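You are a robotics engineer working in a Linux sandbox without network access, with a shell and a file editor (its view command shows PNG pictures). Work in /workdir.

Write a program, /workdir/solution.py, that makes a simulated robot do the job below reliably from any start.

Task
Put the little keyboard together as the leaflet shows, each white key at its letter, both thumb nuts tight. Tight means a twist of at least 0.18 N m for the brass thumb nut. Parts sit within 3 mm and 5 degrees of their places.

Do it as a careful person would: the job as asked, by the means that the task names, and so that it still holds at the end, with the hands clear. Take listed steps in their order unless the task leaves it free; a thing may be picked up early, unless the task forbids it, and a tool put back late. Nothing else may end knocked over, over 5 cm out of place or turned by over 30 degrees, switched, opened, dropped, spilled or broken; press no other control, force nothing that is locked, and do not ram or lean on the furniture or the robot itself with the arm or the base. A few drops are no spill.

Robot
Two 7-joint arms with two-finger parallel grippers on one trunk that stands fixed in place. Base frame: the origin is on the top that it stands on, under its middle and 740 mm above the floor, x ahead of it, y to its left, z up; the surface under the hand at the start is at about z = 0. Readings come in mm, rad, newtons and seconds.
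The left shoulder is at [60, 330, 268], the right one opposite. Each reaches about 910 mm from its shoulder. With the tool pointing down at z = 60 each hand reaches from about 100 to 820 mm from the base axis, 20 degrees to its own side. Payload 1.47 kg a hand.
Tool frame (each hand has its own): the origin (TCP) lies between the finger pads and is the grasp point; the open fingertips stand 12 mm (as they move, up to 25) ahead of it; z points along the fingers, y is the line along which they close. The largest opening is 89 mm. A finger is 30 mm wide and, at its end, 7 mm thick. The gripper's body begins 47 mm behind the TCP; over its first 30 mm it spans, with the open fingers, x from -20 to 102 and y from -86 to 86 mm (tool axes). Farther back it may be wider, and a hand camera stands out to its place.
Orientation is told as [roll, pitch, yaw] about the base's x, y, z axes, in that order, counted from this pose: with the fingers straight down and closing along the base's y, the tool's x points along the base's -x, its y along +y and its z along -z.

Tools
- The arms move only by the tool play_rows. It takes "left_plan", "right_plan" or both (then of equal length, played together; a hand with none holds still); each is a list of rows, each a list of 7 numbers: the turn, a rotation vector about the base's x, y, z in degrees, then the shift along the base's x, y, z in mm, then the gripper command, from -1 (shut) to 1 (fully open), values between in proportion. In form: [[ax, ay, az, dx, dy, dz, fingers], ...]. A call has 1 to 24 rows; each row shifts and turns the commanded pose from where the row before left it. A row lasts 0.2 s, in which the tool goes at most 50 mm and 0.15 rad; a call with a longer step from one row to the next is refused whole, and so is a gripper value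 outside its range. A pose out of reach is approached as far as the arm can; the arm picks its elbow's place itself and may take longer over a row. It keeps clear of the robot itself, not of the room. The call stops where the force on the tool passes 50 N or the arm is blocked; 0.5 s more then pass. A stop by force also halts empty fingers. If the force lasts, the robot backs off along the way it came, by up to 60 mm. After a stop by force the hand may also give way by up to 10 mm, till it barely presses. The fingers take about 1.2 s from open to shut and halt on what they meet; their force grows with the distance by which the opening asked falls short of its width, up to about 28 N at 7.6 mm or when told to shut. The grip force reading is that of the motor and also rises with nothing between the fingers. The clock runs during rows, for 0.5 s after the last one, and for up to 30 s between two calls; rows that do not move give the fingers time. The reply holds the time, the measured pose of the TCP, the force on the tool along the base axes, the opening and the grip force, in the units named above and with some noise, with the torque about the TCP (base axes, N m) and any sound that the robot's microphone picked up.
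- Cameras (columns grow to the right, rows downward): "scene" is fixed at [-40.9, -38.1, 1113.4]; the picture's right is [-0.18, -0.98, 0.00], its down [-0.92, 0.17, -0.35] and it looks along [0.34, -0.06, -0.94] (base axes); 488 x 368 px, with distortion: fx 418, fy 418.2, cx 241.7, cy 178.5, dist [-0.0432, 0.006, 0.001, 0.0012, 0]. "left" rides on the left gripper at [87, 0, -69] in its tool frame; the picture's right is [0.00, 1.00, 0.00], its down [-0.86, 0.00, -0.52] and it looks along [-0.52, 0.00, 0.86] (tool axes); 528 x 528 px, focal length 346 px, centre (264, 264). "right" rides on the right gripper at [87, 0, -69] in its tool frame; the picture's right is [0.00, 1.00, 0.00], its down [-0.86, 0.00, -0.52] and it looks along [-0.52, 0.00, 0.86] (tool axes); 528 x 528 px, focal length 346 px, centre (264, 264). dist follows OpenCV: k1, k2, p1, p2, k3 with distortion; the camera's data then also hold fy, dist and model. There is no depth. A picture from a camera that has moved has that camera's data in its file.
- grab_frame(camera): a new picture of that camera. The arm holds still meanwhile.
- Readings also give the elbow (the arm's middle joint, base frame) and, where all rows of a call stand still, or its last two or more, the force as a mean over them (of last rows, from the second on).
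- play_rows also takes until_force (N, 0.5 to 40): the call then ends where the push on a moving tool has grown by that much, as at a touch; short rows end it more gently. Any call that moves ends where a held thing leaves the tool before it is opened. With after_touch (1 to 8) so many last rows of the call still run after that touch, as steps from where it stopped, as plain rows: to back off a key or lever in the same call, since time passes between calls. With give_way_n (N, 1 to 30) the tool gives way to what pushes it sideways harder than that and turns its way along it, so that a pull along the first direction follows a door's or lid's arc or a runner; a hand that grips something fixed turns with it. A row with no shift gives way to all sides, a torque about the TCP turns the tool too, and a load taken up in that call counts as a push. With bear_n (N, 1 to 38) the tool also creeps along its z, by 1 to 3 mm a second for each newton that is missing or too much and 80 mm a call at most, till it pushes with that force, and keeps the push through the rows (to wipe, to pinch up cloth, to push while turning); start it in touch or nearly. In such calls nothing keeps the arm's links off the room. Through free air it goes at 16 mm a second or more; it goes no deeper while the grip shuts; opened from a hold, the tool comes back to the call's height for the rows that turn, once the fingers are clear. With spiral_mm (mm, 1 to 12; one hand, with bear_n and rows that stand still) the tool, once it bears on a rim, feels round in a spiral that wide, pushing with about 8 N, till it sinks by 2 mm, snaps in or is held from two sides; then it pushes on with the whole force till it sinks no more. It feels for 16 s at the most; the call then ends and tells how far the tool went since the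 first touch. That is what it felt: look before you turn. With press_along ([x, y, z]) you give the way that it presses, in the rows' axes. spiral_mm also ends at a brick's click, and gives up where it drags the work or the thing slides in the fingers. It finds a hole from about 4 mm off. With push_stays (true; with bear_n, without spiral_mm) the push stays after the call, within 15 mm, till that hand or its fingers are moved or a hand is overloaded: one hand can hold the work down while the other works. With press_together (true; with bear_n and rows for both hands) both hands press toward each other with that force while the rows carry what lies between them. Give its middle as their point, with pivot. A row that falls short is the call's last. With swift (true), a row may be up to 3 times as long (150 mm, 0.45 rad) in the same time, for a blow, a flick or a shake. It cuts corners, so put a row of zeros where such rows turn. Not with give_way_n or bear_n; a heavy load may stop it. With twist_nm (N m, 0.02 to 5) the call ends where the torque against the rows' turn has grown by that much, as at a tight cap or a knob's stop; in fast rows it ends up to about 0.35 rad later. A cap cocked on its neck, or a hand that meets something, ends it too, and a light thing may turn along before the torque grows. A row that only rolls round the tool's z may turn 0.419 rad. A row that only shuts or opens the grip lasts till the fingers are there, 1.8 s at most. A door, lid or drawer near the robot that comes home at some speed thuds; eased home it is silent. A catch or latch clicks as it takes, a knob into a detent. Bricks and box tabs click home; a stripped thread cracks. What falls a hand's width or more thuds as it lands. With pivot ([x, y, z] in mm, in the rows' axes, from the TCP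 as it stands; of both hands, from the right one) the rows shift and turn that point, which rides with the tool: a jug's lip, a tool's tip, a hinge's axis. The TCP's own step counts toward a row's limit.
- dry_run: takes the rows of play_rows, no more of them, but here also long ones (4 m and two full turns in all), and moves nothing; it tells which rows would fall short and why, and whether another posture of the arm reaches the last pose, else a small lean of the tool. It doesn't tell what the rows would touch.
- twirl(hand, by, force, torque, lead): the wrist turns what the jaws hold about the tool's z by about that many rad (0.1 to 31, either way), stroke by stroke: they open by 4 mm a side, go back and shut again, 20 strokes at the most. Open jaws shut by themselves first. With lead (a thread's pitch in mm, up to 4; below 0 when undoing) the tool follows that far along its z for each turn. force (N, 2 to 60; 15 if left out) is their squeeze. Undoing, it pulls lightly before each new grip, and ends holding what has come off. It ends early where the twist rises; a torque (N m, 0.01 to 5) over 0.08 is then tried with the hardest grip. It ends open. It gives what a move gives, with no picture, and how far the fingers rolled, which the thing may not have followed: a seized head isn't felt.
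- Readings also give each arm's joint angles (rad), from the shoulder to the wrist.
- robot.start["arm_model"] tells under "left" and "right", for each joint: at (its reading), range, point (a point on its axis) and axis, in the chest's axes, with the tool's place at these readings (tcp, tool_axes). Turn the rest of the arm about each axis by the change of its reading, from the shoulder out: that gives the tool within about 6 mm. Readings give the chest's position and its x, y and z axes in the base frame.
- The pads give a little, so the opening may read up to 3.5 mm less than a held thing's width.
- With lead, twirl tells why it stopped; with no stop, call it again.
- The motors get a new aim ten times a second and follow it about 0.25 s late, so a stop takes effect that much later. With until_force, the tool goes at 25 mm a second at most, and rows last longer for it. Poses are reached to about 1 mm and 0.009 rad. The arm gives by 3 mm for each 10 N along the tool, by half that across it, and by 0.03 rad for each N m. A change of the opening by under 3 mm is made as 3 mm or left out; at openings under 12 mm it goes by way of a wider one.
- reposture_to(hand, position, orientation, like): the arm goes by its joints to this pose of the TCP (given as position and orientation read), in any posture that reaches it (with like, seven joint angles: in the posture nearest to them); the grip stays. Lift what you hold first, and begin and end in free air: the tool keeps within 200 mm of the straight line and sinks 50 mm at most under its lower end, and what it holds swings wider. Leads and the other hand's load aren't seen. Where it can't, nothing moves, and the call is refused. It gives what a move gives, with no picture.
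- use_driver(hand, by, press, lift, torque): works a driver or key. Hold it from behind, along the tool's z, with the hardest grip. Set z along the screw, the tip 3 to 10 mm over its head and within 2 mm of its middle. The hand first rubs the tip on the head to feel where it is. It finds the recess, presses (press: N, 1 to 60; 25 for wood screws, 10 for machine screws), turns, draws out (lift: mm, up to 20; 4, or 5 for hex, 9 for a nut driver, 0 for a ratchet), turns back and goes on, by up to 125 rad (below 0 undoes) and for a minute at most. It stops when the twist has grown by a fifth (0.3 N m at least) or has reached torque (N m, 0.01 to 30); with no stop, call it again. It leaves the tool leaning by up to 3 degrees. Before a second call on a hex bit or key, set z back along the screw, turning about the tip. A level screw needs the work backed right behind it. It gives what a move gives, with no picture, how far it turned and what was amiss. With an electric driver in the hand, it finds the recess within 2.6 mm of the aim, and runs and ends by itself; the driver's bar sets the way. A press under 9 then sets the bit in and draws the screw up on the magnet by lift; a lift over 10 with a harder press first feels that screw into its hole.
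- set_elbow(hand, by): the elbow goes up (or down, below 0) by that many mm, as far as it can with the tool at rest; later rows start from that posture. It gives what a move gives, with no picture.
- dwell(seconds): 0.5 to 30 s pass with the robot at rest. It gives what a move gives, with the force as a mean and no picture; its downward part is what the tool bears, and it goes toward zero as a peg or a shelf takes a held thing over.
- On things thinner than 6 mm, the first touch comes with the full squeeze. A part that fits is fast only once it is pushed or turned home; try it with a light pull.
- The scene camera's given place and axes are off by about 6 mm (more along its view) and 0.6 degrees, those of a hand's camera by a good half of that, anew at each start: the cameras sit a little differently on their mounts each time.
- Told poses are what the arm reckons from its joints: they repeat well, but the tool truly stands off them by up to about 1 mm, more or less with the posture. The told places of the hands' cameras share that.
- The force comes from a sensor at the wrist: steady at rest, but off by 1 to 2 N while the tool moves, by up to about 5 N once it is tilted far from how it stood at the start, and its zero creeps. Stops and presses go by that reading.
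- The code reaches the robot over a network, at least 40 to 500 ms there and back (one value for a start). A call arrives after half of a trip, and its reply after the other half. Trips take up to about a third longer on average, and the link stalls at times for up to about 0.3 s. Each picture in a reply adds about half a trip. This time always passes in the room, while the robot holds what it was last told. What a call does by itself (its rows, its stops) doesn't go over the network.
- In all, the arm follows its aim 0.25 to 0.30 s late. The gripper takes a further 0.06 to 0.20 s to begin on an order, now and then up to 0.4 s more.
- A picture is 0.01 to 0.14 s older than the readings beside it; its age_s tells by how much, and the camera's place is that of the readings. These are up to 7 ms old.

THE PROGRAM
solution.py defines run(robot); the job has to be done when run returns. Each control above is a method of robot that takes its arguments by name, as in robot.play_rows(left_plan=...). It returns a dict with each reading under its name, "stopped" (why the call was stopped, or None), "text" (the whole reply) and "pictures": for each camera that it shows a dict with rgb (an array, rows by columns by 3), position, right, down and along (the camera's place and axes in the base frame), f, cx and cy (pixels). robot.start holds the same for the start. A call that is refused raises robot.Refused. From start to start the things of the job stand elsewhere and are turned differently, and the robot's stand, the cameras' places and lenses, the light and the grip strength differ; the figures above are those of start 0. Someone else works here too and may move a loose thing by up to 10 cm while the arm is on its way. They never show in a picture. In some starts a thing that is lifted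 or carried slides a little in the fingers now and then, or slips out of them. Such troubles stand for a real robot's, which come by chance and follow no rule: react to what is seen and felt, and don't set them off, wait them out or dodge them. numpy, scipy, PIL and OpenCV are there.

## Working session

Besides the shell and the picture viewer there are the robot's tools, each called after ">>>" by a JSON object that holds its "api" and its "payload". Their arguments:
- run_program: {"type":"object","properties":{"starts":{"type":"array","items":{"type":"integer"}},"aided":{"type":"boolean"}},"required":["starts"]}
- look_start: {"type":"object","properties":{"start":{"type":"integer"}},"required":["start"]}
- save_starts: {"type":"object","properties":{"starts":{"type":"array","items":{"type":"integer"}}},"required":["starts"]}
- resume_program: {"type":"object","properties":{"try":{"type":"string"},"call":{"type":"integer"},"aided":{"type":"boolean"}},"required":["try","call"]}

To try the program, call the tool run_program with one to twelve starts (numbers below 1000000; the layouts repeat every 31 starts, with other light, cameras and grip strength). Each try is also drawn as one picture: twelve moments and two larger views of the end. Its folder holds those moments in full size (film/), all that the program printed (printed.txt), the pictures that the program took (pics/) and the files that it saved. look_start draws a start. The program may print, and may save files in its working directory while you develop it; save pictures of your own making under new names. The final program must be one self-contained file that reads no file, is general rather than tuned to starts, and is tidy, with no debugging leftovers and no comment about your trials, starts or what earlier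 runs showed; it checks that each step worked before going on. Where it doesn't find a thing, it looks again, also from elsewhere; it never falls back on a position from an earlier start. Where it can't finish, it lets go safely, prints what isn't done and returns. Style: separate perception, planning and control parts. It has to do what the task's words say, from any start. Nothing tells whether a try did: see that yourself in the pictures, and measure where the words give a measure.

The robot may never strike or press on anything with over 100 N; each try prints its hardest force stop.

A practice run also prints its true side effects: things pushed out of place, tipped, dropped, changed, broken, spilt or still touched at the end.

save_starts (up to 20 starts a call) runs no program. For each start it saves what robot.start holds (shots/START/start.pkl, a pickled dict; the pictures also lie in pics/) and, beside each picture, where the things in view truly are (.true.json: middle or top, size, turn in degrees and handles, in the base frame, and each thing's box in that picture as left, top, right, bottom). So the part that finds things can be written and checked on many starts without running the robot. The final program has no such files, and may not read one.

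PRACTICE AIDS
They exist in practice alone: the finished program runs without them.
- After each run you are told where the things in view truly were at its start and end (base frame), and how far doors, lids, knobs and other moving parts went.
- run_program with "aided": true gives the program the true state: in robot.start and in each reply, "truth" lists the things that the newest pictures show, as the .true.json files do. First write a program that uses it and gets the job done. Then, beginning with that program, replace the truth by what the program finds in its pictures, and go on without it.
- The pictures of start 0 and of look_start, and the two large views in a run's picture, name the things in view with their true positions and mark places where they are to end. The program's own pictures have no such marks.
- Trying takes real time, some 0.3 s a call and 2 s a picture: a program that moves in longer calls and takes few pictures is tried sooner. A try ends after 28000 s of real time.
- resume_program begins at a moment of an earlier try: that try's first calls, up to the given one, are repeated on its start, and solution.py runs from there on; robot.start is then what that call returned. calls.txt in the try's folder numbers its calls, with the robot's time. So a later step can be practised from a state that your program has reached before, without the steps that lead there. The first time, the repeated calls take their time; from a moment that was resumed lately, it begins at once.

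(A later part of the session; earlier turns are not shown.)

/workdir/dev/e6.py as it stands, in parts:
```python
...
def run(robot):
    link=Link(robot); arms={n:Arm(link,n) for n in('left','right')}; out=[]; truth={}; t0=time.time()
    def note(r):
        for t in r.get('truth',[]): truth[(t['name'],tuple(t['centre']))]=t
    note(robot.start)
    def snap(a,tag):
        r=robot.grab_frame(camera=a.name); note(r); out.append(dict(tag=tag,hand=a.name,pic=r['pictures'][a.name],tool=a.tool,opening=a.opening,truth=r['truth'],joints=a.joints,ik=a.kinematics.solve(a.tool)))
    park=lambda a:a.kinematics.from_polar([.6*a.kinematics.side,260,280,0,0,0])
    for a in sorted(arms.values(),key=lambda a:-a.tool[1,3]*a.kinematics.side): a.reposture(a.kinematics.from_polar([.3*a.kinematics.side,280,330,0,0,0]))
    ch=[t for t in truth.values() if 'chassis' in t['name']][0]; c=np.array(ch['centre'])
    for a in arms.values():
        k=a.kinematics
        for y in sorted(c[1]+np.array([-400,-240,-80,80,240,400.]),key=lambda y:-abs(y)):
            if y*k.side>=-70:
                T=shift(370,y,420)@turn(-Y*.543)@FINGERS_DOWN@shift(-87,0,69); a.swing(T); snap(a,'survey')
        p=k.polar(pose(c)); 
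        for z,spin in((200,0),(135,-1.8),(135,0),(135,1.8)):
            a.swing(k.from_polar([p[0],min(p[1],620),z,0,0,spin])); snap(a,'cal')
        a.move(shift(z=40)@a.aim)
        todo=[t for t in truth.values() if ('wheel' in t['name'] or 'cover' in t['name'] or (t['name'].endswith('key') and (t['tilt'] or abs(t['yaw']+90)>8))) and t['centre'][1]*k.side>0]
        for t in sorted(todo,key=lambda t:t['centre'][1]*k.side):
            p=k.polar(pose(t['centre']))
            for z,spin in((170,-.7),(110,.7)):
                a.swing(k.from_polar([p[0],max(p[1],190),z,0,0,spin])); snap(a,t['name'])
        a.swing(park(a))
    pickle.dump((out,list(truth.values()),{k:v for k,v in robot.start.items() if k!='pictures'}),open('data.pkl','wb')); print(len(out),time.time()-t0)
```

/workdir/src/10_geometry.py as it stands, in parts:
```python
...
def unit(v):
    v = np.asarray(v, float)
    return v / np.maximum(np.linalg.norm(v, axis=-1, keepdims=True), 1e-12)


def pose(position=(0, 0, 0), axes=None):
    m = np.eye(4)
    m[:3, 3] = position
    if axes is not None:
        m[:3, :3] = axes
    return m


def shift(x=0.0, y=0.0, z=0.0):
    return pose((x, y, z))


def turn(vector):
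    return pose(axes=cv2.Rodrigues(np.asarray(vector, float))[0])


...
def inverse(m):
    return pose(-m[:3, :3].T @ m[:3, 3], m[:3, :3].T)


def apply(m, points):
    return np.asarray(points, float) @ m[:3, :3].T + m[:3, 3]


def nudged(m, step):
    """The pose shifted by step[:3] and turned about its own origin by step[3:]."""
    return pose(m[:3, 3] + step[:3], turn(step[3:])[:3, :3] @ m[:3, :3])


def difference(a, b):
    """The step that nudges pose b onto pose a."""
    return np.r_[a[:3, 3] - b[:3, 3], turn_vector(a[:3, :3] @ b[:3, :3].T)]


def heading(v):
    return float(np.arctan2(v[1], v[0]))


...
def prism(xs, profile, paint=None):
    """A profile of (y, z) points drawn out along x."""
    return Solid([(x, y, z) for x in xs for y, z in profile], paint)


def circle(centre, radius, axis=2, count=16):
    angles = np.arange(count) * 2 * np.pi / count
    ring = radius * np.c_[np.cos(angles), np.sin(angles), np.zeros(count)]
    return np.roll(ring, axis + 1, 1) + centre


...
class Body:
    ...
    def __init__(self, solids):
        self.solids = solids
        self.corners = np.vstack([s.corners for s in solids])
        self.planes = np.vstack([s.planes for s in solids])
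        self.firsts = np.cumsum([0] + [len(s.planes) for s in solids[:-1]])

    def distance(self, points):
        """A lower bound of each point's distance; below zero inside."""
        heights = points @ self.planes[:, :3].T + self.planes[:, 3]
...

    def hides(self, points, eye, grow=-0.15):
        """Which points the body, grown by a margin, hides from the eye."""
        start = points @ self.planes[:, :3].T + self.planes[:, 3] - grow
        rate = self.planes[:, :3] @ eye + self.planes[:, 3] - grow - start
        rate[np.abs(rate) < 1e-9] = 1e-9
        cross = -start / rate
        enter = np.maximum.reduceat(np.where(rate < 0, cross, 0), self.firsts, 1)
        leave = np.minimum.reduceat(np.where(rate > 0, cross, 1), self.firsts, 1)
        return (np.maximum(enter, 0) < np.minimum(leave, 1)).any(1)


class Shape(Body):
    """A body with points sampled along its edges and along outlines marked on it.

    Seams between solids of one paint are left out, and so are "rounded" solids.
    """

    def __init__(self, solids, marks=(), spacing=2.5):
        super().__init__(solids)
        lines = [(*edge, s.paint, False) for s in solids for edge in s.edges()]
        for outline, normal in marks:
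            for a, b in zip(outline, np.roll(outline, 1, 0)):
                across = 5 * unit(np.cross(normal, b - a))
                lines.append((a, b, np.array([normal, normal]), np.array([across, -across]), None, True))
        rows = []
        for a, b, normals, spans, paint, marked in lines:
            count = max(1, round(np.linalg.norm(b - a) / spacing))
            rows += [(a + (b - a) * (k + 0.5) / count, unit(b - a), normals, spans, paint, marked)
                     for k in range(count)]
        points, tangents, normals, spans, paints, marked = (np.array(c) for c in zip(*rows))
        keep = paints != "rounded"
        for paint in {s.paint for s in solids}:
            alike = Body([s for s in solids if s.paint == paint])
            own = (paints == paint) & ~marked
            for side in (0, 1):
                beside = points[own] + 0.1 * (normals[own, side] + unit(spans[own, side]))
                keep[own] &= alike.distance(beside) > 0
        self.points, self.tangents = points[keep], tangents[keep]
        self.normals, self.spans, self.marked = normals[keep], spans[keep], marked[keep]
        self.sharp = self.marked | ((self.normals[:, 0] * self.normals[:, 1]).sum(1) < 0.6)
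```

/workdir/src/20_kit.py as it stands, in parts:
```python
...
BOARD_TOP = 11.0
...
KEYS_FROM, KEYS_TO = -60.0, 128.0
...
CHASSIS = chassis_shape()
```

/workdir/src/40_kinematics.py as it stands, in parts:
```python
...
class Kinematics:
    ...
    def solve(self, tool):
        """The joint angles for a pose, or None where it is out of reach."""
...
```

```bash
cd /workdir
cat >> src/20_kit.py <<'E'

# The hand, in its tool frame.
FULL_OPENING = 89.0
CAMERA_PLACE, CAMERA_SLANT = np.array([87.0, 0.0, -69.0]), 0.543


def fingertip(opening):
    """How far the fingertips stand ahead of the TCP; they swing on 55 mm links."""
    return np.sqrt(55 ** 2 - (35.5 - (FULL_OPENING - opening) / 2) ** 2) - 30


def finger_solids(opening):
    half, tip = opening / 2, fingertip(opening)
    outlines = [(15, [(half, tip), (half + 7, tip), (half + 7, tip - 40), (half, tip - 40)]),
                (15, [(half, tip - 15), (half + 11, tip - 17), (half + 11, tip - 41), (half, tip - 41)]),
                (17, [(half + 4, tip - 40), (half + 17, tip - 40), (half + 42, tip - 72),
                      (45, -100), (10, -80), (half + 1, tip - 52)])]
    return [prism((-width, width), [(s * y, z) for y, z in outline])
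            for s in (-1, 1) for width, outline in outlines]
E
cat > src/30_perception.py <<'E'


# =============================================================================
# Perception
# =============================================================================


class Camera:
    """What is learnt about one hand camera: how it sits on its mount, and its colour cast."""

    def __init__(self):
        self.mount = np.eye(4)
        self.gains = np.ones(3, np.float32)


class View:
    """One picture of a hand camera."""

    def __init__(self, picture, camera, tool, opening):
        self.camera, self.tool, self.opening = camera, tool, opening
        self.image = np.asarray(picture["rgb"], np.float32)
        self.focal = picture["f"]
        self.centre = np.array([picture["cx"], picture["cy"]]) - 0.5
        u, _, vt = np.linalg.svd(np.c_[picture["right"], picture["down"], picture["along"]])
        self.told = pose(picture["position"], u @ vt)
        self.size = np.array(self.image.shape[1::-1])
        self.refresh()

    def refresh(self):
        """Takes over what is now known of the camera."""
        self.pose = self.told @ self.camera.mount
        self.eye = self.pose[:3, 3]
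        self.paints = {}
        fingers = self.silhouette(finger_solids(self.opening), self.tool)
        self.clear = 1 - cv2.dilate(fingers, np.ones((5, 5), np.uint8))

    def local(self, points):
        return (points - self.eye) @ self.pose[:3, :3]

    def project(self, points):
        local = self.local(points)
        return self.centre + self.focal * local[..., :2] / np.maximum(local[..., 2:], 1)

    def silhouette(self, solids, where):
        mask = np.zeros(self.image.shape[:2], np.uint8)
        for solid in solids:
            corners = np.clip(self.project(apply(where, solid.corners)), -4000, 4000)
            cv2.fillConvexPoly(mask, cv2.convexHull(np.round(corners).astype(np.int32)), 1)
        return mask

    def shows(self, points, obstacles=()):
        """Which points lie in the picture, hidden by neither fingers nor obstacles."""
        pixels = np.round(self.project(points)).astype(int)
        seen = ((pixels > 3) & (pixels < self.size - 4)).all(-1)
        seen[seen] = self.clear[pixels[seen][:, 1], pixels[seen][:, 0]] > 0
        for body, where in obstacles:
            if seen.any():
                back = inverse(where)
                seen[seen] = ~body.hides(apply(back, points[seen]), apply(back, self.eye))
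        return seen

    def sample(self, image, points):
        pixels = self.project(points).astype(np.float32)
        values = cv2.remap(image, pixels if pixels.ndim == 3 else pixels[None], None, cv2.INTER_LINEAR)
        return values if pixels.ndim == 3 else values[0]


class Outline:
    """The edge points of a shape that one view should show."""

    def __init__(self, view, shape, where, obstacles=()):
        self.view = view
        sight = apply(inverse(where), view.eye) - shape.points
        facing = np.einsum("nkj,nj->nk", shape.normals, sight) > 0
        rim = facing[:, 0] != facing[:, 1]
        index = np.flatnonzero(rim | (facing.all(1) & shape.sharp))
        self.local, self.tangents = shape.points[index], shape.tangents[index]
        self.place(where)
        spans = view.project(apply(where, self.local[:, None] + shape.spans[index])) - self.pixels[:, None]
        keep = rim[index] | (np.abs(np.einsum("nkj,nj->nk", spans, self.normals)).min(1) > 3)
        self.expected = keep.sum()
        keep[keep] = view.shows(self.points[keep], [(shape, where), *obstacles])
        self.local, self.tangents, self.rim = self.local[keep], self.tangents[keep], rim[index][keep]
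        self.place(where)

    def __len__(self):
        return len(self.local)

    def place(self, where):
        self.points = apply(where, self.local)
        self.pixels = self.view.project(self.points)
        self.along = unit(self.view.project(apply(where, self.local + self.tangents)) - self.pixels)
        self.normals = self.along[:, ::-1] * (1, -1)

    def profiles(self, image, offsets):
        grid = self.pixels[:, None] + offsets[:, None] * self.normals[:, None]
        return sum(cv2.remap(image, (grid + k * self.along[:, None]).astype(np.float32), None,
                             cv2.INTER_CUBIC, borderMode=cv2.BORDER_REPLICATE)
                   for k in (-1.5, -0.5, 0.5, 1.5)) / 4

    def find_edges(self, reach):
        """For each point, the offset in pixels of the likeliest edge and its contrast."""
        offsets = np.arange(-reach - 1.5, reach + 1.6, 0.5)
        profile = self.profiles(self.view.image, offsets)
        slope = np.linalg.norm(profile[:, 2:] - profile[:, :-2], axis=2)
        before, here, after = slope[:, :-2], slope[:, 1:-1], slope[:, 2:]
        contrast = here / (profile[:, 2:-2].mean(2) + 25)
        peak = (here >= before) & (here > after) & (contrast > 0.05)
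        merit = peak * np.sqrt(contrast) * np.exp(-(offsets[2:-2] / reach) ** 2)
        place = offsets[2:-2] + 0.25 * (before - after) / np.minimum(before - 2 * here + after, -1e-6)
        best = np.arange(len(self)), merit.argmax(1)
        return place[best] * peak[best], contrast[best] * peak[best]

    def gradients(self):
        """How far each point moves across its edge, in pixels, for 1 mm along the base axes."""
        local = self.view.local(self.points)
        depth = -(self.normals * local[:, :2]).sum(1) / local[:, 2]
        return (np.c_[self.normals, depth] * self.view.focal / local[:, 2:]) @ self.view.pose[:3, :3].T


def robust_step(jacobian, offsets, weights, scale, stiffness, pull):
    """The step that explains most offsets, drawn towards pull by a stiffness matrix."""
    step = np.zeros(jacobian.shape[1])
    for widen in (3, 2, 1.5, 1, 1, 1):
        w = weights / (1 + ((offsets - jacobian @ step) / (scale * widen)) ** 2)
        step = np.linalg.solve(jacobian.T @ (jacobian * w[:, None]) + stiffness,
                               jacobian.T @ (w * offsets) + stiffness @ pull)
    return step


def calibrate(camera, views, chassis, obstacles=()):
    """Finds how the camera sits on its mount from views of the chassis; gives the chassis' pose."""
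    stiffness = np.diag(1 / np.array([20, 20, 0.02, 1e-4, 1e-4, 0.2, 2, 2, 2, 0.005, 0.005, 0.005]) ** 2)
    for reach in (16, 12, 8, 6, 4, 3, 2, 2):
        rows, offsets, weights = [], [], []
        for view in views:
            if reach > 8 and view.eye[2] < 250:
                continue
            outline = Outline(view, CHASSIS, chassis, obstacles)
            if len(outline) < 100:
                continue
            offset, contrast = outline.find_edges(max(2, min(reach, reach * 200 / view.eye[2])))
            g, axes = outline.gradients(), view.pose[:3, :3]
            rows.append(np.c_[g, np.cross(outline.points - chassis[:3, 3], g),
                              -g @ axes, -np.cross(outline.points - view.eye, g) @ axes])
            offsets.append(offset)
            weights.append(np.minimum(contrast / 0.25, 1))
        level = shift(*chassis[:2, 3], BOARD_TOP) @ turn(Z * heading(chassis[:3, 0]))
        pull = np.r_[difference(level, chassis), difference(np.eye(4), camera.mount)]
        step = robust_step(np.vstack(rows), np.concatenate(offsets), np.concatenate(weights),
                           reach / 5, stiffness, pull)
        chassis = nudged(chassis, step[:6])
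        camera.mount = camera.mount @ nudged(np.eye(4), step[6:])
        for view in views:
            view.refresh()
    return chassis, float(np.median(np.abs(np.concatenate(offsets)[np.concatenate(weights) > 0.5])))


class Plan:
    """A grid over a stretch of the bench, to look at it from straight above."""

    def __init__(self, low, high, cell):
        self.low, self.cell = np.array(low, float), cell
        self.points = np.stack(np.meshgrid(np.arange(low[0], high[0], cell),
                                           np.arange(low[1], high[1], cell), [0.0]), -1)[:, :, 0]

    def layers(self, views, images, height):
        """Each image laid on the grid at a height, and where its view shows that."""
        points = self.points + np.asarray(height)[..., None] * Z
        return (np.array([view.sample(image, points) for view, image in zip(views, images)]),
                np.array([view.shows(points) for view in views]))

    def mosaic(self, views, images, height):
        values, seen = self.layers(views, images, height)
        return ((values * seen).sum(0) / np.maximum(seen.sum(0), 1)).astype(np.float32)

    def match(self, image, pattern, radius, headings):
        """The best response at each cell to a pattern(x, y) of weights, and its heading."""
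        ticks = self.cell * np.arange(-(radius // self.cell), radius // self.cell + 1)
        x, y = np.meshgrid(ticks, ticks)
        responses = np.array([
            cv2.filter2D(image, -1, pattern(c * x + s * y, c * y - s * x).astype(np.float32),
                         borderType=cv2.BORDER_CONSTANT)
            for c, s in zip(np.cos(headings), np.sin(headings))])
        return responses.max(0), headings[responses.argmax(0)]


def redness(view):
    red, green, _ = cv2.split(cv2.GaussianBlur(view.image, (0, 0), 1) * view.camera.gains)
    return (red - green) / (red + green + 20)


def find_chassis(views):
    """The chassis' rough pose, from its red felt rails and the green circuit board between them."""
    def rails(x, y):
        inside = (x > KEYS_FROM - 12) & (x < KEYS_TO + 20) & (y > -74) & (y < 90)
        keys = (x > KEYS_FROM) & (x < KEYS_TO)
        stripes = sum(sign * ((y > a) & (y < b))
                      for sign, a, b in ((1, 56, 78), (-1, -2, 48), (1, -22, -8), (1, -70, -42)))
        weights = (keys * stripes - (keys * stripes)[inside].mean()) * inside
        return weights / np.abs(weights).sum()

    plan = Plan((100, -750), (750, 750), 3)
    image = plan.mosaic(views, [redness(v) for v in views], BOARD_TOP + 18)
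    response, headings = plan.match(image, rails, 180, np.radians(np.arange(0, 360, 3)))
    best = np.unravel_index(response.argmax(), response.shape)
    if response[best] < 0.12:
        return None
    return shift(*plan.points[best][:2], BOARD_TOP) @ turn(Z * headings[best])
E
python3 - <<'E'
s=open('/workdir/src/10_geometry.py').read()
s=s.replace('''        self.firsts = np.cumsum([0] + [len(s.planes) for s in solids[:-1]])
''','''        self.firsts = np.cumsum([0] + [len(s.planes) for s in solids[:-1]])
        self.low, self.high = self.corners.min(0), self.corners.max(0)
        self.middle = (self.low + self.high) / 2
''')
a=s.index('    def hides('); b=s.index('class Shape')
s=s[:a]+'''    def hides(self, points, eye):
        """Which points the body hides from the eye."""
        sight = eye - points + 1e-9
        slabs = np.sort([(self.low - points) / sight, (self.high - points) / sight], 0)
        hidden = np.maximum(slabs[0].max(1), 0) < np.minimum(slabs[1].min(1), 1)
        start = points[hidden] @ self.planes[:, :3].T + self.planes[:, 3] + 0.15
        rate = sight[hidden] @ self.planes[:, :3].T + 1e-12
        cross = -start / rate
        enter = np.maximum.reduceat(np.where(rate < 0, cross, 0), self.firsts, 1)
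        leave = np.minimum.reduceat(np.where(rate > 0, cross, 1), self.firsts, 1)
        hidden[hidden] = (np.maximum(enter, 0) < np.minimum(leave, 1)).any(1)
        return hidden


'''+s[b:]
open('/workdir/src/10_geometry.py','w').write(s)
E
cat > dev/off.py <<'E'
import os; os.environ['OPENBLAS_NUM_THREADS']='1'
import pickle,glob,sys,time
for _f in sorted(glob.glob('/workdir/src/*.py')): exec(compile(open(_f).read(),_f,'exec'))
np.set_printoptions(suppress=True,linewidth=200)
def load(f):
    o,truth,start=pickle.load(open(f,'rb')); cams={h:Camera() for h in('left','right')}; V=[]
    cf=f.replace('data.pkl','cal.pkl'); ch=None
    if os.path.exists(cf):
        ch,m=pickle.load(open(cf,'rb'))
        for h in m: cams[h].mount=m[h]
    for d in o:
        v=View(d['pic'],cams[d['hand']],d['tool'],d['opening']); v.tag=d['tag']; v.hand=d['hand']; v.truth=d['truth']; V.append(v)
    return V,cams,ch,truth,start
def overlay(v,items,sc=1.5,gam=.7,mask=True,around=None):
    im=cv2.resize((255*(v.image/255.)**gam).astype(np.uint8),None,fx=sc,fy=sc,interpolation=cv2.INTER_CUBIC)
    if mask: cv2.drawContours(im,cv2.findContours(cv2.resize(1-v.clear,None,fx=sc,fy=sc),0,1)[0],-1,(255,0,255),1)
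    for sh,T in items:
        for p in Outline(v,sh,T).pixels: cv2.circle(im,tuple(np.round(((p+.5)*sc-.5)*4).astype(int).tolist()),3,(0,255,255),-1,cv2.LINE_AA,2)
    if around is not None:
        c=(v.project(around[0])+.5)*sc-.5; im=cv2.getRectSubPix(im,(around[1],around[1]),tuple(map(float,c)))
    return np.ascontiguousarray(im[...,::-1])
def sheet(ims,cols,f='v/a.png'):
    ims=list(ims)
    while len(ims)%cols: ims.append(ims[0]*0)
    cv2.imwrite(f,np.vstack([np.hstack(ims[i:i+cols]) for i in range(0,len(ims),cols)]))
E
cat > dev/t_cal.py <<'E'
exec(open('dev/off.py').read())
for f in sys.argv[1:]:
    cf=f.replace('data.pkl','cal.pkl')
    if os.path.exists(cf): os.remove(cf)
    V,cams,_,truth,_=load(f); t=time.time()
    c0=find_chassis([v for v in V if v.tag=='survey']); tr=[x for x in truth if 'chassis' in x['name']][0]
    print(f,tr['centre'],tr['yaw'],c0[:2,3],round(np.degrees(heading(c0[:3,0]))),round(time.time()-t,1))
    for h in cams:
        c,e=calibrate(cams[h],[v for v in V if v.hand==h and v.tag in('survey','cal')],c0)
        d=difference(cams[h].mount,np.eye(4)); print('  ',h,c[:3,3].round(2),np.degrees(heading(c[:3,0])).round(2),round(e,2),d[:3].round(1),(d[3:]*1000).round(1),round(time.time()-t,1))
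    pickle.dump((c,{h:cams[h].mount for h in cams}),open(cf,'wb'))
E
python3 dev/t_cal.py runs/010*/data.pkl
```

```text
runs/010_start12/data.pkl [395.0, -100.0, 40.0] -90.0 [391. -99.] -90 0.8
   left [394.61 -99.12  11.  ] -90.13 0.25 [ 0.3 -0.3  0.5] [ 0.9 10.  -1.1] 1.5
   right [395.29 -99.99  10.99] -89.99 0.29 [ 0.9 -1.3  5.8] [ 7.3 -3.  -5.6] 2.3
runs/010_start21/data.pkl [445.0, 150.0, 40.0] -90.0 [448. 150.] -90 0.8
   left [445.31 150.79  10.99] -89.96 0.23 [-0.5  2.1  2.1] [ 0.4 -6.9 -1.7] 1.6
   right [445.08 150.32  11.  ] -89.9 0.42 [ 2.8  0.  -5.9] [-3.6  8.   3.4] 2.3
runs/010_start4/data.pkl [445.0, 150.0, 40.0] -90.0 [445. 147.] -90 0.7
   left [444.89 150.58  11.  ] -89.97 0.35 [ 1.3  3.  -6. ] [ 1.4 -3.9 -4.2] 1.6
   right [445.13 149.24  11.  ] -90.34 0.42 [-0.8  1.3 -0.5] [ 2.7 -4.4 -0.5] 2.3
runs/010_start9/data.pkl [480.0, -35.0, 40.0] 83.0 [478. -33.] 84 0.8
   left [480.32 -35.32  11.  ] 82.71 0.22 [ 1.2 -3.4 -3. ] [ 0.8 -2.  -3.3] 1.5
   right [479.81 -35.07  11.  ] 82.71 0.24 [ 3.3 -0.6 -0.7] [ 4.  -1.2 -1.7] 2.3
```

```bash
cd /workdir; ls; ls src dev runs; wc -l src/*
```

```text
dev
pics
runs
shots
solution.py
src
start0
v
dev:
cal0.pkl
ch.pkl
e1.py
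e2.py
e3.py
e4.py
e5.py
e6.py
fing.py
fit0.py
fitch.py
fitparts.py
geo.py
kin0.py
lib0.py
m1.py
off.py
show.py
sift_cal.py
t_cal.py
tab.py
tab2.py

runs:
002_start1
004_start0
005_start0
006_start0
007_start0
008_start0
009_start0
010_start12
010_start21
010_start4
010_start9

src:
10_geometry.py
20_kit.py
30_perception.py
40_kinematics.py
60_control.py
  185 src/10_geometry.py
  129 src/20_kit.py
  209 src/30_perception.py
   77 src/40_kinematics.py
  108 src/60_control.py
  708 total
```

```bash
cd /workdir; cat src/10_geometry.py src/20_kit.py
```

```text
"""Puts the little keyboard together as its leaflet shows.

Lengths are in mm, angles in rad. A pose is a 4 x 4 matrix in the base frame.
The file has five parts: geometry, the kit's shapes, perception, planning and
control, followed by the job that ties them together.
"""
import itertools

import cv2
import numpy as np
from scipy.spatial import ConvexHull
from scipy.spatial.transform import Rotation

# =============================================================================
# Geometry
# =============================================================================

X, Y, Z = np.eye(3)


def unit(v):
    v = np.asarray(v, float)
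    return v / np.maximum(np.linalg.norm(v, axis=-1, keepdims=True), 1e-12)


def pose(position=(0, 0, 0), axes=None):
    m = np.eye(4)
    m[:3, 3] = position
    if axes is not None:
        m[:3, :3] = axes
    return m


def shift(x=0.0, y=0.0, z=0.0):
    return pose((x, y, z))


def turn(vector):
    return pose(axes=cv2.Rodrigues(np.asarray(vector, float))[0])


def turn_vector(m):
    return Rotation.from_matrix(m[:3, :3]).as_rotvec()


def inverse(m):
    return pose(-m[:3, :3].T @ m[:3, 3], m[:3, :3].T)


def apply(m, points):
    return np.asarray(points, float) @ m[:3, :3].T + m[:3, 3]


def nudged(m, step):
    """The pose shifted by step[:3] and turned about its own origin by step[3:]."""
    return pose(m[:3, 3] + step[:3], turn(step[3:])[:3, :3] @ m[:3, :3])


def difference(a, b):
    """The step that nudges pose b onto pose a."""
    return np.r_[a[:3, 3] - b[:3, 3], turn_vector(a[:3, :3] @ b[:3, :3].T)]


def heading(v):
    return float(np.arctan2(v[1], v[0]))


def wrap(angle):
    return (angle + np.pi) % (2 * np.pi) - np.pi


def angle_between(a, b):
    return float(np.arccos(np.clip(unit(a) @ unit(b), -1, 1)))


class Solid:
    """A convex body, given by its corners."""

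    def __init__(self, corners, paint=None):
        self.corners = np.array(corners, float)
        self.paint = paint
        planes = []
        for plane in ConvexHull(self.corners).equations:
            if not planes or np.abs(np.array(planes) - plane).max(1).min() > 1e-4:
                planes.append(plane)
        self.planes = np.array(planes)

    def edges(self):
        """Yields each edge's ends, and for its two faces the normal and the span."""
        on = np.abs(self.corners @ self.planes[:, :3].T + self.planes[:, 3]) < 1e-3
        shared = on.T.astype(int) @ on
        for pair in np.argwhere(np.triu(shared, 1) == 2):
            a, b = self.corners[on[:, pair].all(1)]
            along = unit(b - a)
            spans = []
            for face in pair:
                across = self.corners[on[:, face]] - a
                across -= np.outer(across @ along, along)
                spans.append(across[np.argmax((across ** 2).sum(1))])
            yield a, b, self.planes[pair, :3], np.array(spans)


def box(xs, ys, zs, paint=None):
    return Solid(list(itertools.product(xs, ys, zs)), paint)


def prism(xs, profile, paint=None):
    """A profile of (y, z) points drawn out along x."""
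    return Solid([(x, y, z) for x in xs for y, z in profile], paint)


def circle(centre, radius, axis=2, count=16):
    angles = np.arange(count) * 2 * np.pi / count
    ring = radius * np.c_[np.cos(angles), np.sin(angles), np.zeros(count)]
    return np.roll(ring, axis + 1, 1) + centre


def cylinder(centre, radius, length, axis=2, count=16, paint=None):
    ring, half = circle(centre, radius, axis, count), np.eye(3)[axis] * length / 2
    return Solid(np.r_[ring - half, ring + half], paint)


def rectangle(xs, ys, z):
    return np.array([(xs[i], ys[j], z) for i, j in ((0, 0), (1, 0), (1, 1), (0, 1))], float)


class Body:
    """A union of solids that can be asked for distances and lines of sight."""

    def __init__(self, solids):
        self.solids = solids
        self.corners = np.vstack([s.corners for s in solids])
        self.planes = np.vstack([s.planes for s in solids])
        self.firsts = np.cumsum([0] + [len(s.planes) for s in solids[:-1]])
        self.low, self.high = self.corners.min(0), self.corners.max(0)
        self.middle = (self.low + self.high) / 2

    def distance(self, points):
        """A lower bound of each point's distance; below zero inside."""
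        heights = points @ self.planes[:, :3].T + self.planes[:, 3]
        return np.maximum.reduceat(heights, self.firsts, 1).min(1)

    def hides(self, points, eye):
        """Which points the body hides from the eye."""
        sight = eye - points + 1e-9
        slabs = np.sort([(self.low - points) / sight, (self.high - points) / sight], 0)
        hidden = np.maximum(slabs[0].max(1), 0) < np.minimum(slabs[1].min(1), 1)
        start = points[hidden] @ self.planes[:, :3].T + self.planes[:, 3] + 0.15
        rate = sight[hidden] @ self.planes[:, :3].T + 1e-12
        cross = -start / rate
        enter = np.maximum.reduceat(np.where(rate < 0, cross, 0), self.firsts, 1)
        leave = np.minimum.reduceat(np.where(rate > 0, cross, 1), self.firsts, 1)
        hidden[hidden] = (np.maximum(enter, 0) < np.minimum(leave, 1)).any(1)
        return hidden


class Shape(Body):
    """A body with points sampled along its edges and along outlines marked on it.

    Seams between solids of one paint are left out, and so are "rounded" solids.
    """

    def __init__(self, solids, marks=(), spacing=2.5):
        super().__init__(solids)
        lines = [(*edge, s.paint, False) for s in solids for edge in s.edges()]
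        for outline, normal in marks:
            for a, b in zip(outline, np.roll(outline, 1, 0)):
                across = 5 * unit(np.cross(normal, b - a))
                lines.append((a, b, np.array([normal, normal]), np.array([across, -across]), None, True))
        rows = []
        for a, b, normals, spans, paint, marked in lines:
            count = max(1, round(np.linalg.norm(b - a) / spacing))
            rows += [(a + (b - a) * (k + 0.5) / count, unit(b - a), normals, spans, paint, marked)
                     for k in range(count)]
        points, tangents, normals, spans, paints, marked = (np.array(c) for c in zip(*rows))
        keep = paints != "rounded"
        for paint in {s.paint for s in solids}:
            alike = Body([s for s in solids if s.paint == paint])
            own = (paints == paint) & ~marked
            for side in (0, 1):
                beside = points[own] + 0.1 * (normals[own, side] + unit(spans[own, side]))
                keep[own] &= alike.distance(beside) > 0
        self.points, self.tangents = points[keep], tangents[keep]
        self.normals, self.spans, self.marked = normals[keep], spans[keep], marked[keep]
        self.sharp = self.marked | ((self.normals[:, 0] * self.normals[:, 1]).sum(1) < 0.6)


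# =============================================================================
# The kit's shapes
# =============================================================================
# Chassis frame: origin under its middle, x from the low to the high notes,
# y towards the hinge pins, z up. A part's axes are parallel to these when it
# is seated; a key's origin lies under its hole.

BOARD_SIZE = (360.0, 890.0)
BOARD_TOP = 11.0

KEY_PITCH = 23.5
KEYS_FROM, KEYS_TO = -60.0, 128.0
LANES = [3 * KEY_PITCH / 5] * 5 + [4 * KEY_PITCH / 7] * 7 + [KEY_PITCH]
PIN_X = KEYS_FROM + np.cumsum(LANES) - np.array(LANES) / 2
PIN_Y, PIN_TOP = 69.75, 41.0
STUD_X, STUD_TOP = (-73.0, 141.0), 57.2
WHEEL_X, WHEEL_Y = {"pitch wheel": -131.0, "modulation wheel": -95.0}, -40.3
KEY_SEAT, WHEEL_SEAT, COVER_SEAT, NUT_SEAT = 18.3, 42.5, 28.8, 45.6

WHITE_LANES = {"C": 0, "D": 2, "E": 4, "F": 5, "G": 7, "A": 9, "B": 11, "C'": 12}
BLACK_LANES = (1, 3, 6, 8, 10)
WHITE_HEIGHT, BLACK_HEIGHT, TAB_HEIGHT = 17.9, 29.7, 9.9
STICKER_Y, STICKER_RADIUS = -124.2, 8.5
WHEEL_RADIUS, WHEEL_WIDTH = 24.6, 13.4
COVER_SIZE = (236.0, 31.8, 17.0)
NUT_RADIUS, NUT_HEIGHT, NUT_COLLAR = 13.0, 15.7, 4.0


def head_x(letter):
    """Where a white key's head and its letter lie along the chassis."""
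    return KEYS_FROM + KEY_PITCH * (list(WHITE_LANES).index(letter) + 0.5)


def head_offset(letter):
    return head_x(letter) - PIN_X[WHITE_LANES[letter]]


def chassis_shape():
    keys, deck, rail = (KEYS_FROM, KEYS_TO), 15.0, 18.6
    solids = [box((-155, 155), (-91.5, 91.5), (0, deck), "rounded")]
    solids += [prism((s * 155, s * 167), [(-93, 0), (93, 0), (93, 37), (-55, 37), (-93, 23)], "rounded")
               for s in (-1, 1)]
    solids += [box(keys, ys, (deck, rail), "felt") for ys in ((55.6, 77.6), (-22.2, -8.2), (-70.2, -42.2))]
    solids.append(box(keys, (-2.1, 47.7), (deck, 16.4), "circuit"))
    for x in PIN_X:
        rings = [circle((x, PIN_Y, z), r, count=8) for z, r in ((rail, 2), (35, 2), (PIN_TOP, 0.6))]
        solids.append(Solid(np.vstack(rings), "brass"))
    for x in STUD_X:
        solids.append(cylinder((x, PIN_Y, (deck + COVER_SEAT) / 2), 7.5, COVER_SEAT - deck, 2, 8, "rounded"))
        solids.append(cylinder((x, PIN_Y, (COVER_SEAT + STUD_TOP) / 2), 3.1, STUD_TOP - COVER_SEAT, 2, 12, "steel"))
    solids += [box((-152.7, -73.3), ys, (deck, 50.5), "block") for ys in ((-74, -69), (-11.2, -6.5))]
    for xs in ((-152.7, -139.5), (-122.5, -103.5), (-86.5, -73.3)):
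        solids.append(box(xs, (WHEEL_Y - 3.6, WHEEL_Y + 3.6), (deck, 39.8), "block"))
        for s, end in ((-1, -69), (1, -11.2)):
            notch = [(WHEEL_Y + s * y, z) for y, z in ((7.4, 50.5), (3.6, 46.8), (3.6, deck))]
            solids.append(prism(xs, [(end, deck), (end, 50.5), *notch], "block"))
    marks = [(rectangle(keys, (-90.9, -74.5), deck), Z)]
    marks += [(circle((x, 22.6, 18), 4, count=10), Z) for x in PIN_X]
    for x in map(head_x, WHITE_LANES):
        solids.append(Solid([(x + s * half, y, z) for s in (-1, 1) for y in (-58.2, -50.2)
                             for half, z in ((8.6, rail), (8.6, 24.5), (5.1, 31.5))], "post"))
        marks.append((rectangle((x - 9.9, x + 9.9), (-90.9, -74.5), deck), Z))
    return Shape(solids, marks, spacing=4.0)


def key_tab():
    return box((-6, 6), (-17.3, 6.8), (0, TAB_HEIGHT)), (circle((0, 0, TAB_HEIGHT), 2.6, count=12), Z)


def white_key_shape(letter):
    middle, tail = head_offset(letter), (LANES[WHITE_LANES[letter]] - 1) / 2
    head = (middle - 11.25, middle + 11.25)
    tab, hole = key_tab()
    solids = [tab, box((-tail, tail), (-96, -17.3), (0, WHITE_HEIGHT)),
              box(head, (-140.2, -96), (0, WHITE_HEIGHT)), box(head, (-142, -140.2), (15.6, WHITE_HEIGHT))]
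    sticker = circle((middle, STICKER_Y, WHITE_HEIGHT), STICKER_RADIUS, count=20)
    hollow = rectangle((middle - 9.3, middle + 9.3), (-138, -98), 0)
    return Shape(solids, [hole, (sticker, Z), (hollow, -Z)])


def black_key_shape():
    tab, hole = key_tab()
    profile = [(-95, 0), (-95, 18), (-90.3, BLACK_HEIGHT), (-17.3, BLACK_HEIGHT), (-17.3, 0)]
    return Shape([tab, prism((-5.7, 5.7), profile)], [hole], spacing=2.0)


def wheel_shape():
    return Shape([cylinder((0, 0, 0), WHEEL_RADIUS, WHEEL_WIDTH, 0, 32),
                  cylinder((0, 0, 0), 2.8, 30, 0, 10, "steel")])


def cover_shape():
    length, width, height = COVER_SIZE
    reach = (STUD_X[1] - STUD_X[0]) / 2
    marks = [(circle((s * reach, 0, z), 3.7, count=12), normal)
             for s in (-1, 1) for z, normal in ((height, Z), (0, -Z))]
    marks.append((rectangle((-96, 96), (-13, 13), 0), -Z))
    return Shape([box((-length / 2, length / 2), (-width / 2, width / 2), (0, height))], marks, spacing=3.5)


def nut_shape():
    rim = NUT_HEIGHT - NUT_COLLAR
    solids = [cylinder((0, 0, NUT_COLLAR + rim / 2), NUT_RADIUS, rim, 2, 32),
              cylinder((0, 0, NUT_COLLAR / 2), 7, NUT_COLLAR, 2, 12)]
    return Shape(solids, [(circle((0, 0, z), 3.1, count=12), n) for z, n in ((NUT_HEIGHT, Z), (0, -Z))])


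CHASSIS = chassis_shape()

# The hand, in its tool frame.
FULL_OPENING = 89.0
CAMERA_PLACE, CAMERA_SLANT = np.array([87.0, 0.0, -69.0]), 0.543


def fingertip(opening):
    """How far the fingertips stand ahead of the TCP; they swing on 55 mm links."""
    return np.sqrt(55 ** 2 - (35.5 - (FULL_OPENING - opening) / 2) ** 2) - 30


def finger_solids(opening):
    half, tip = opening / 2, fingertip(opening)
    outlines = [(15, [(half, tip), (half + 7, tip), (half + 7, tip - 40), (half, tip - 40)]),
                (15, [(half, tip - 15), (half + 11, tip - 17), (half + 11, tip - 41), (half, tip - 41)]),
                (17, [(half + 4, tip - 40), (half + 17, tip - 40), (half + 42, tip - 72),
                      (45, -100), (10, -80), (half + 1, tip - 52)])]
    return [prism((-width, width), [(s * y, z) for y, z in outline])
            for s in (-1, 1) for width, outline in outlines]
```

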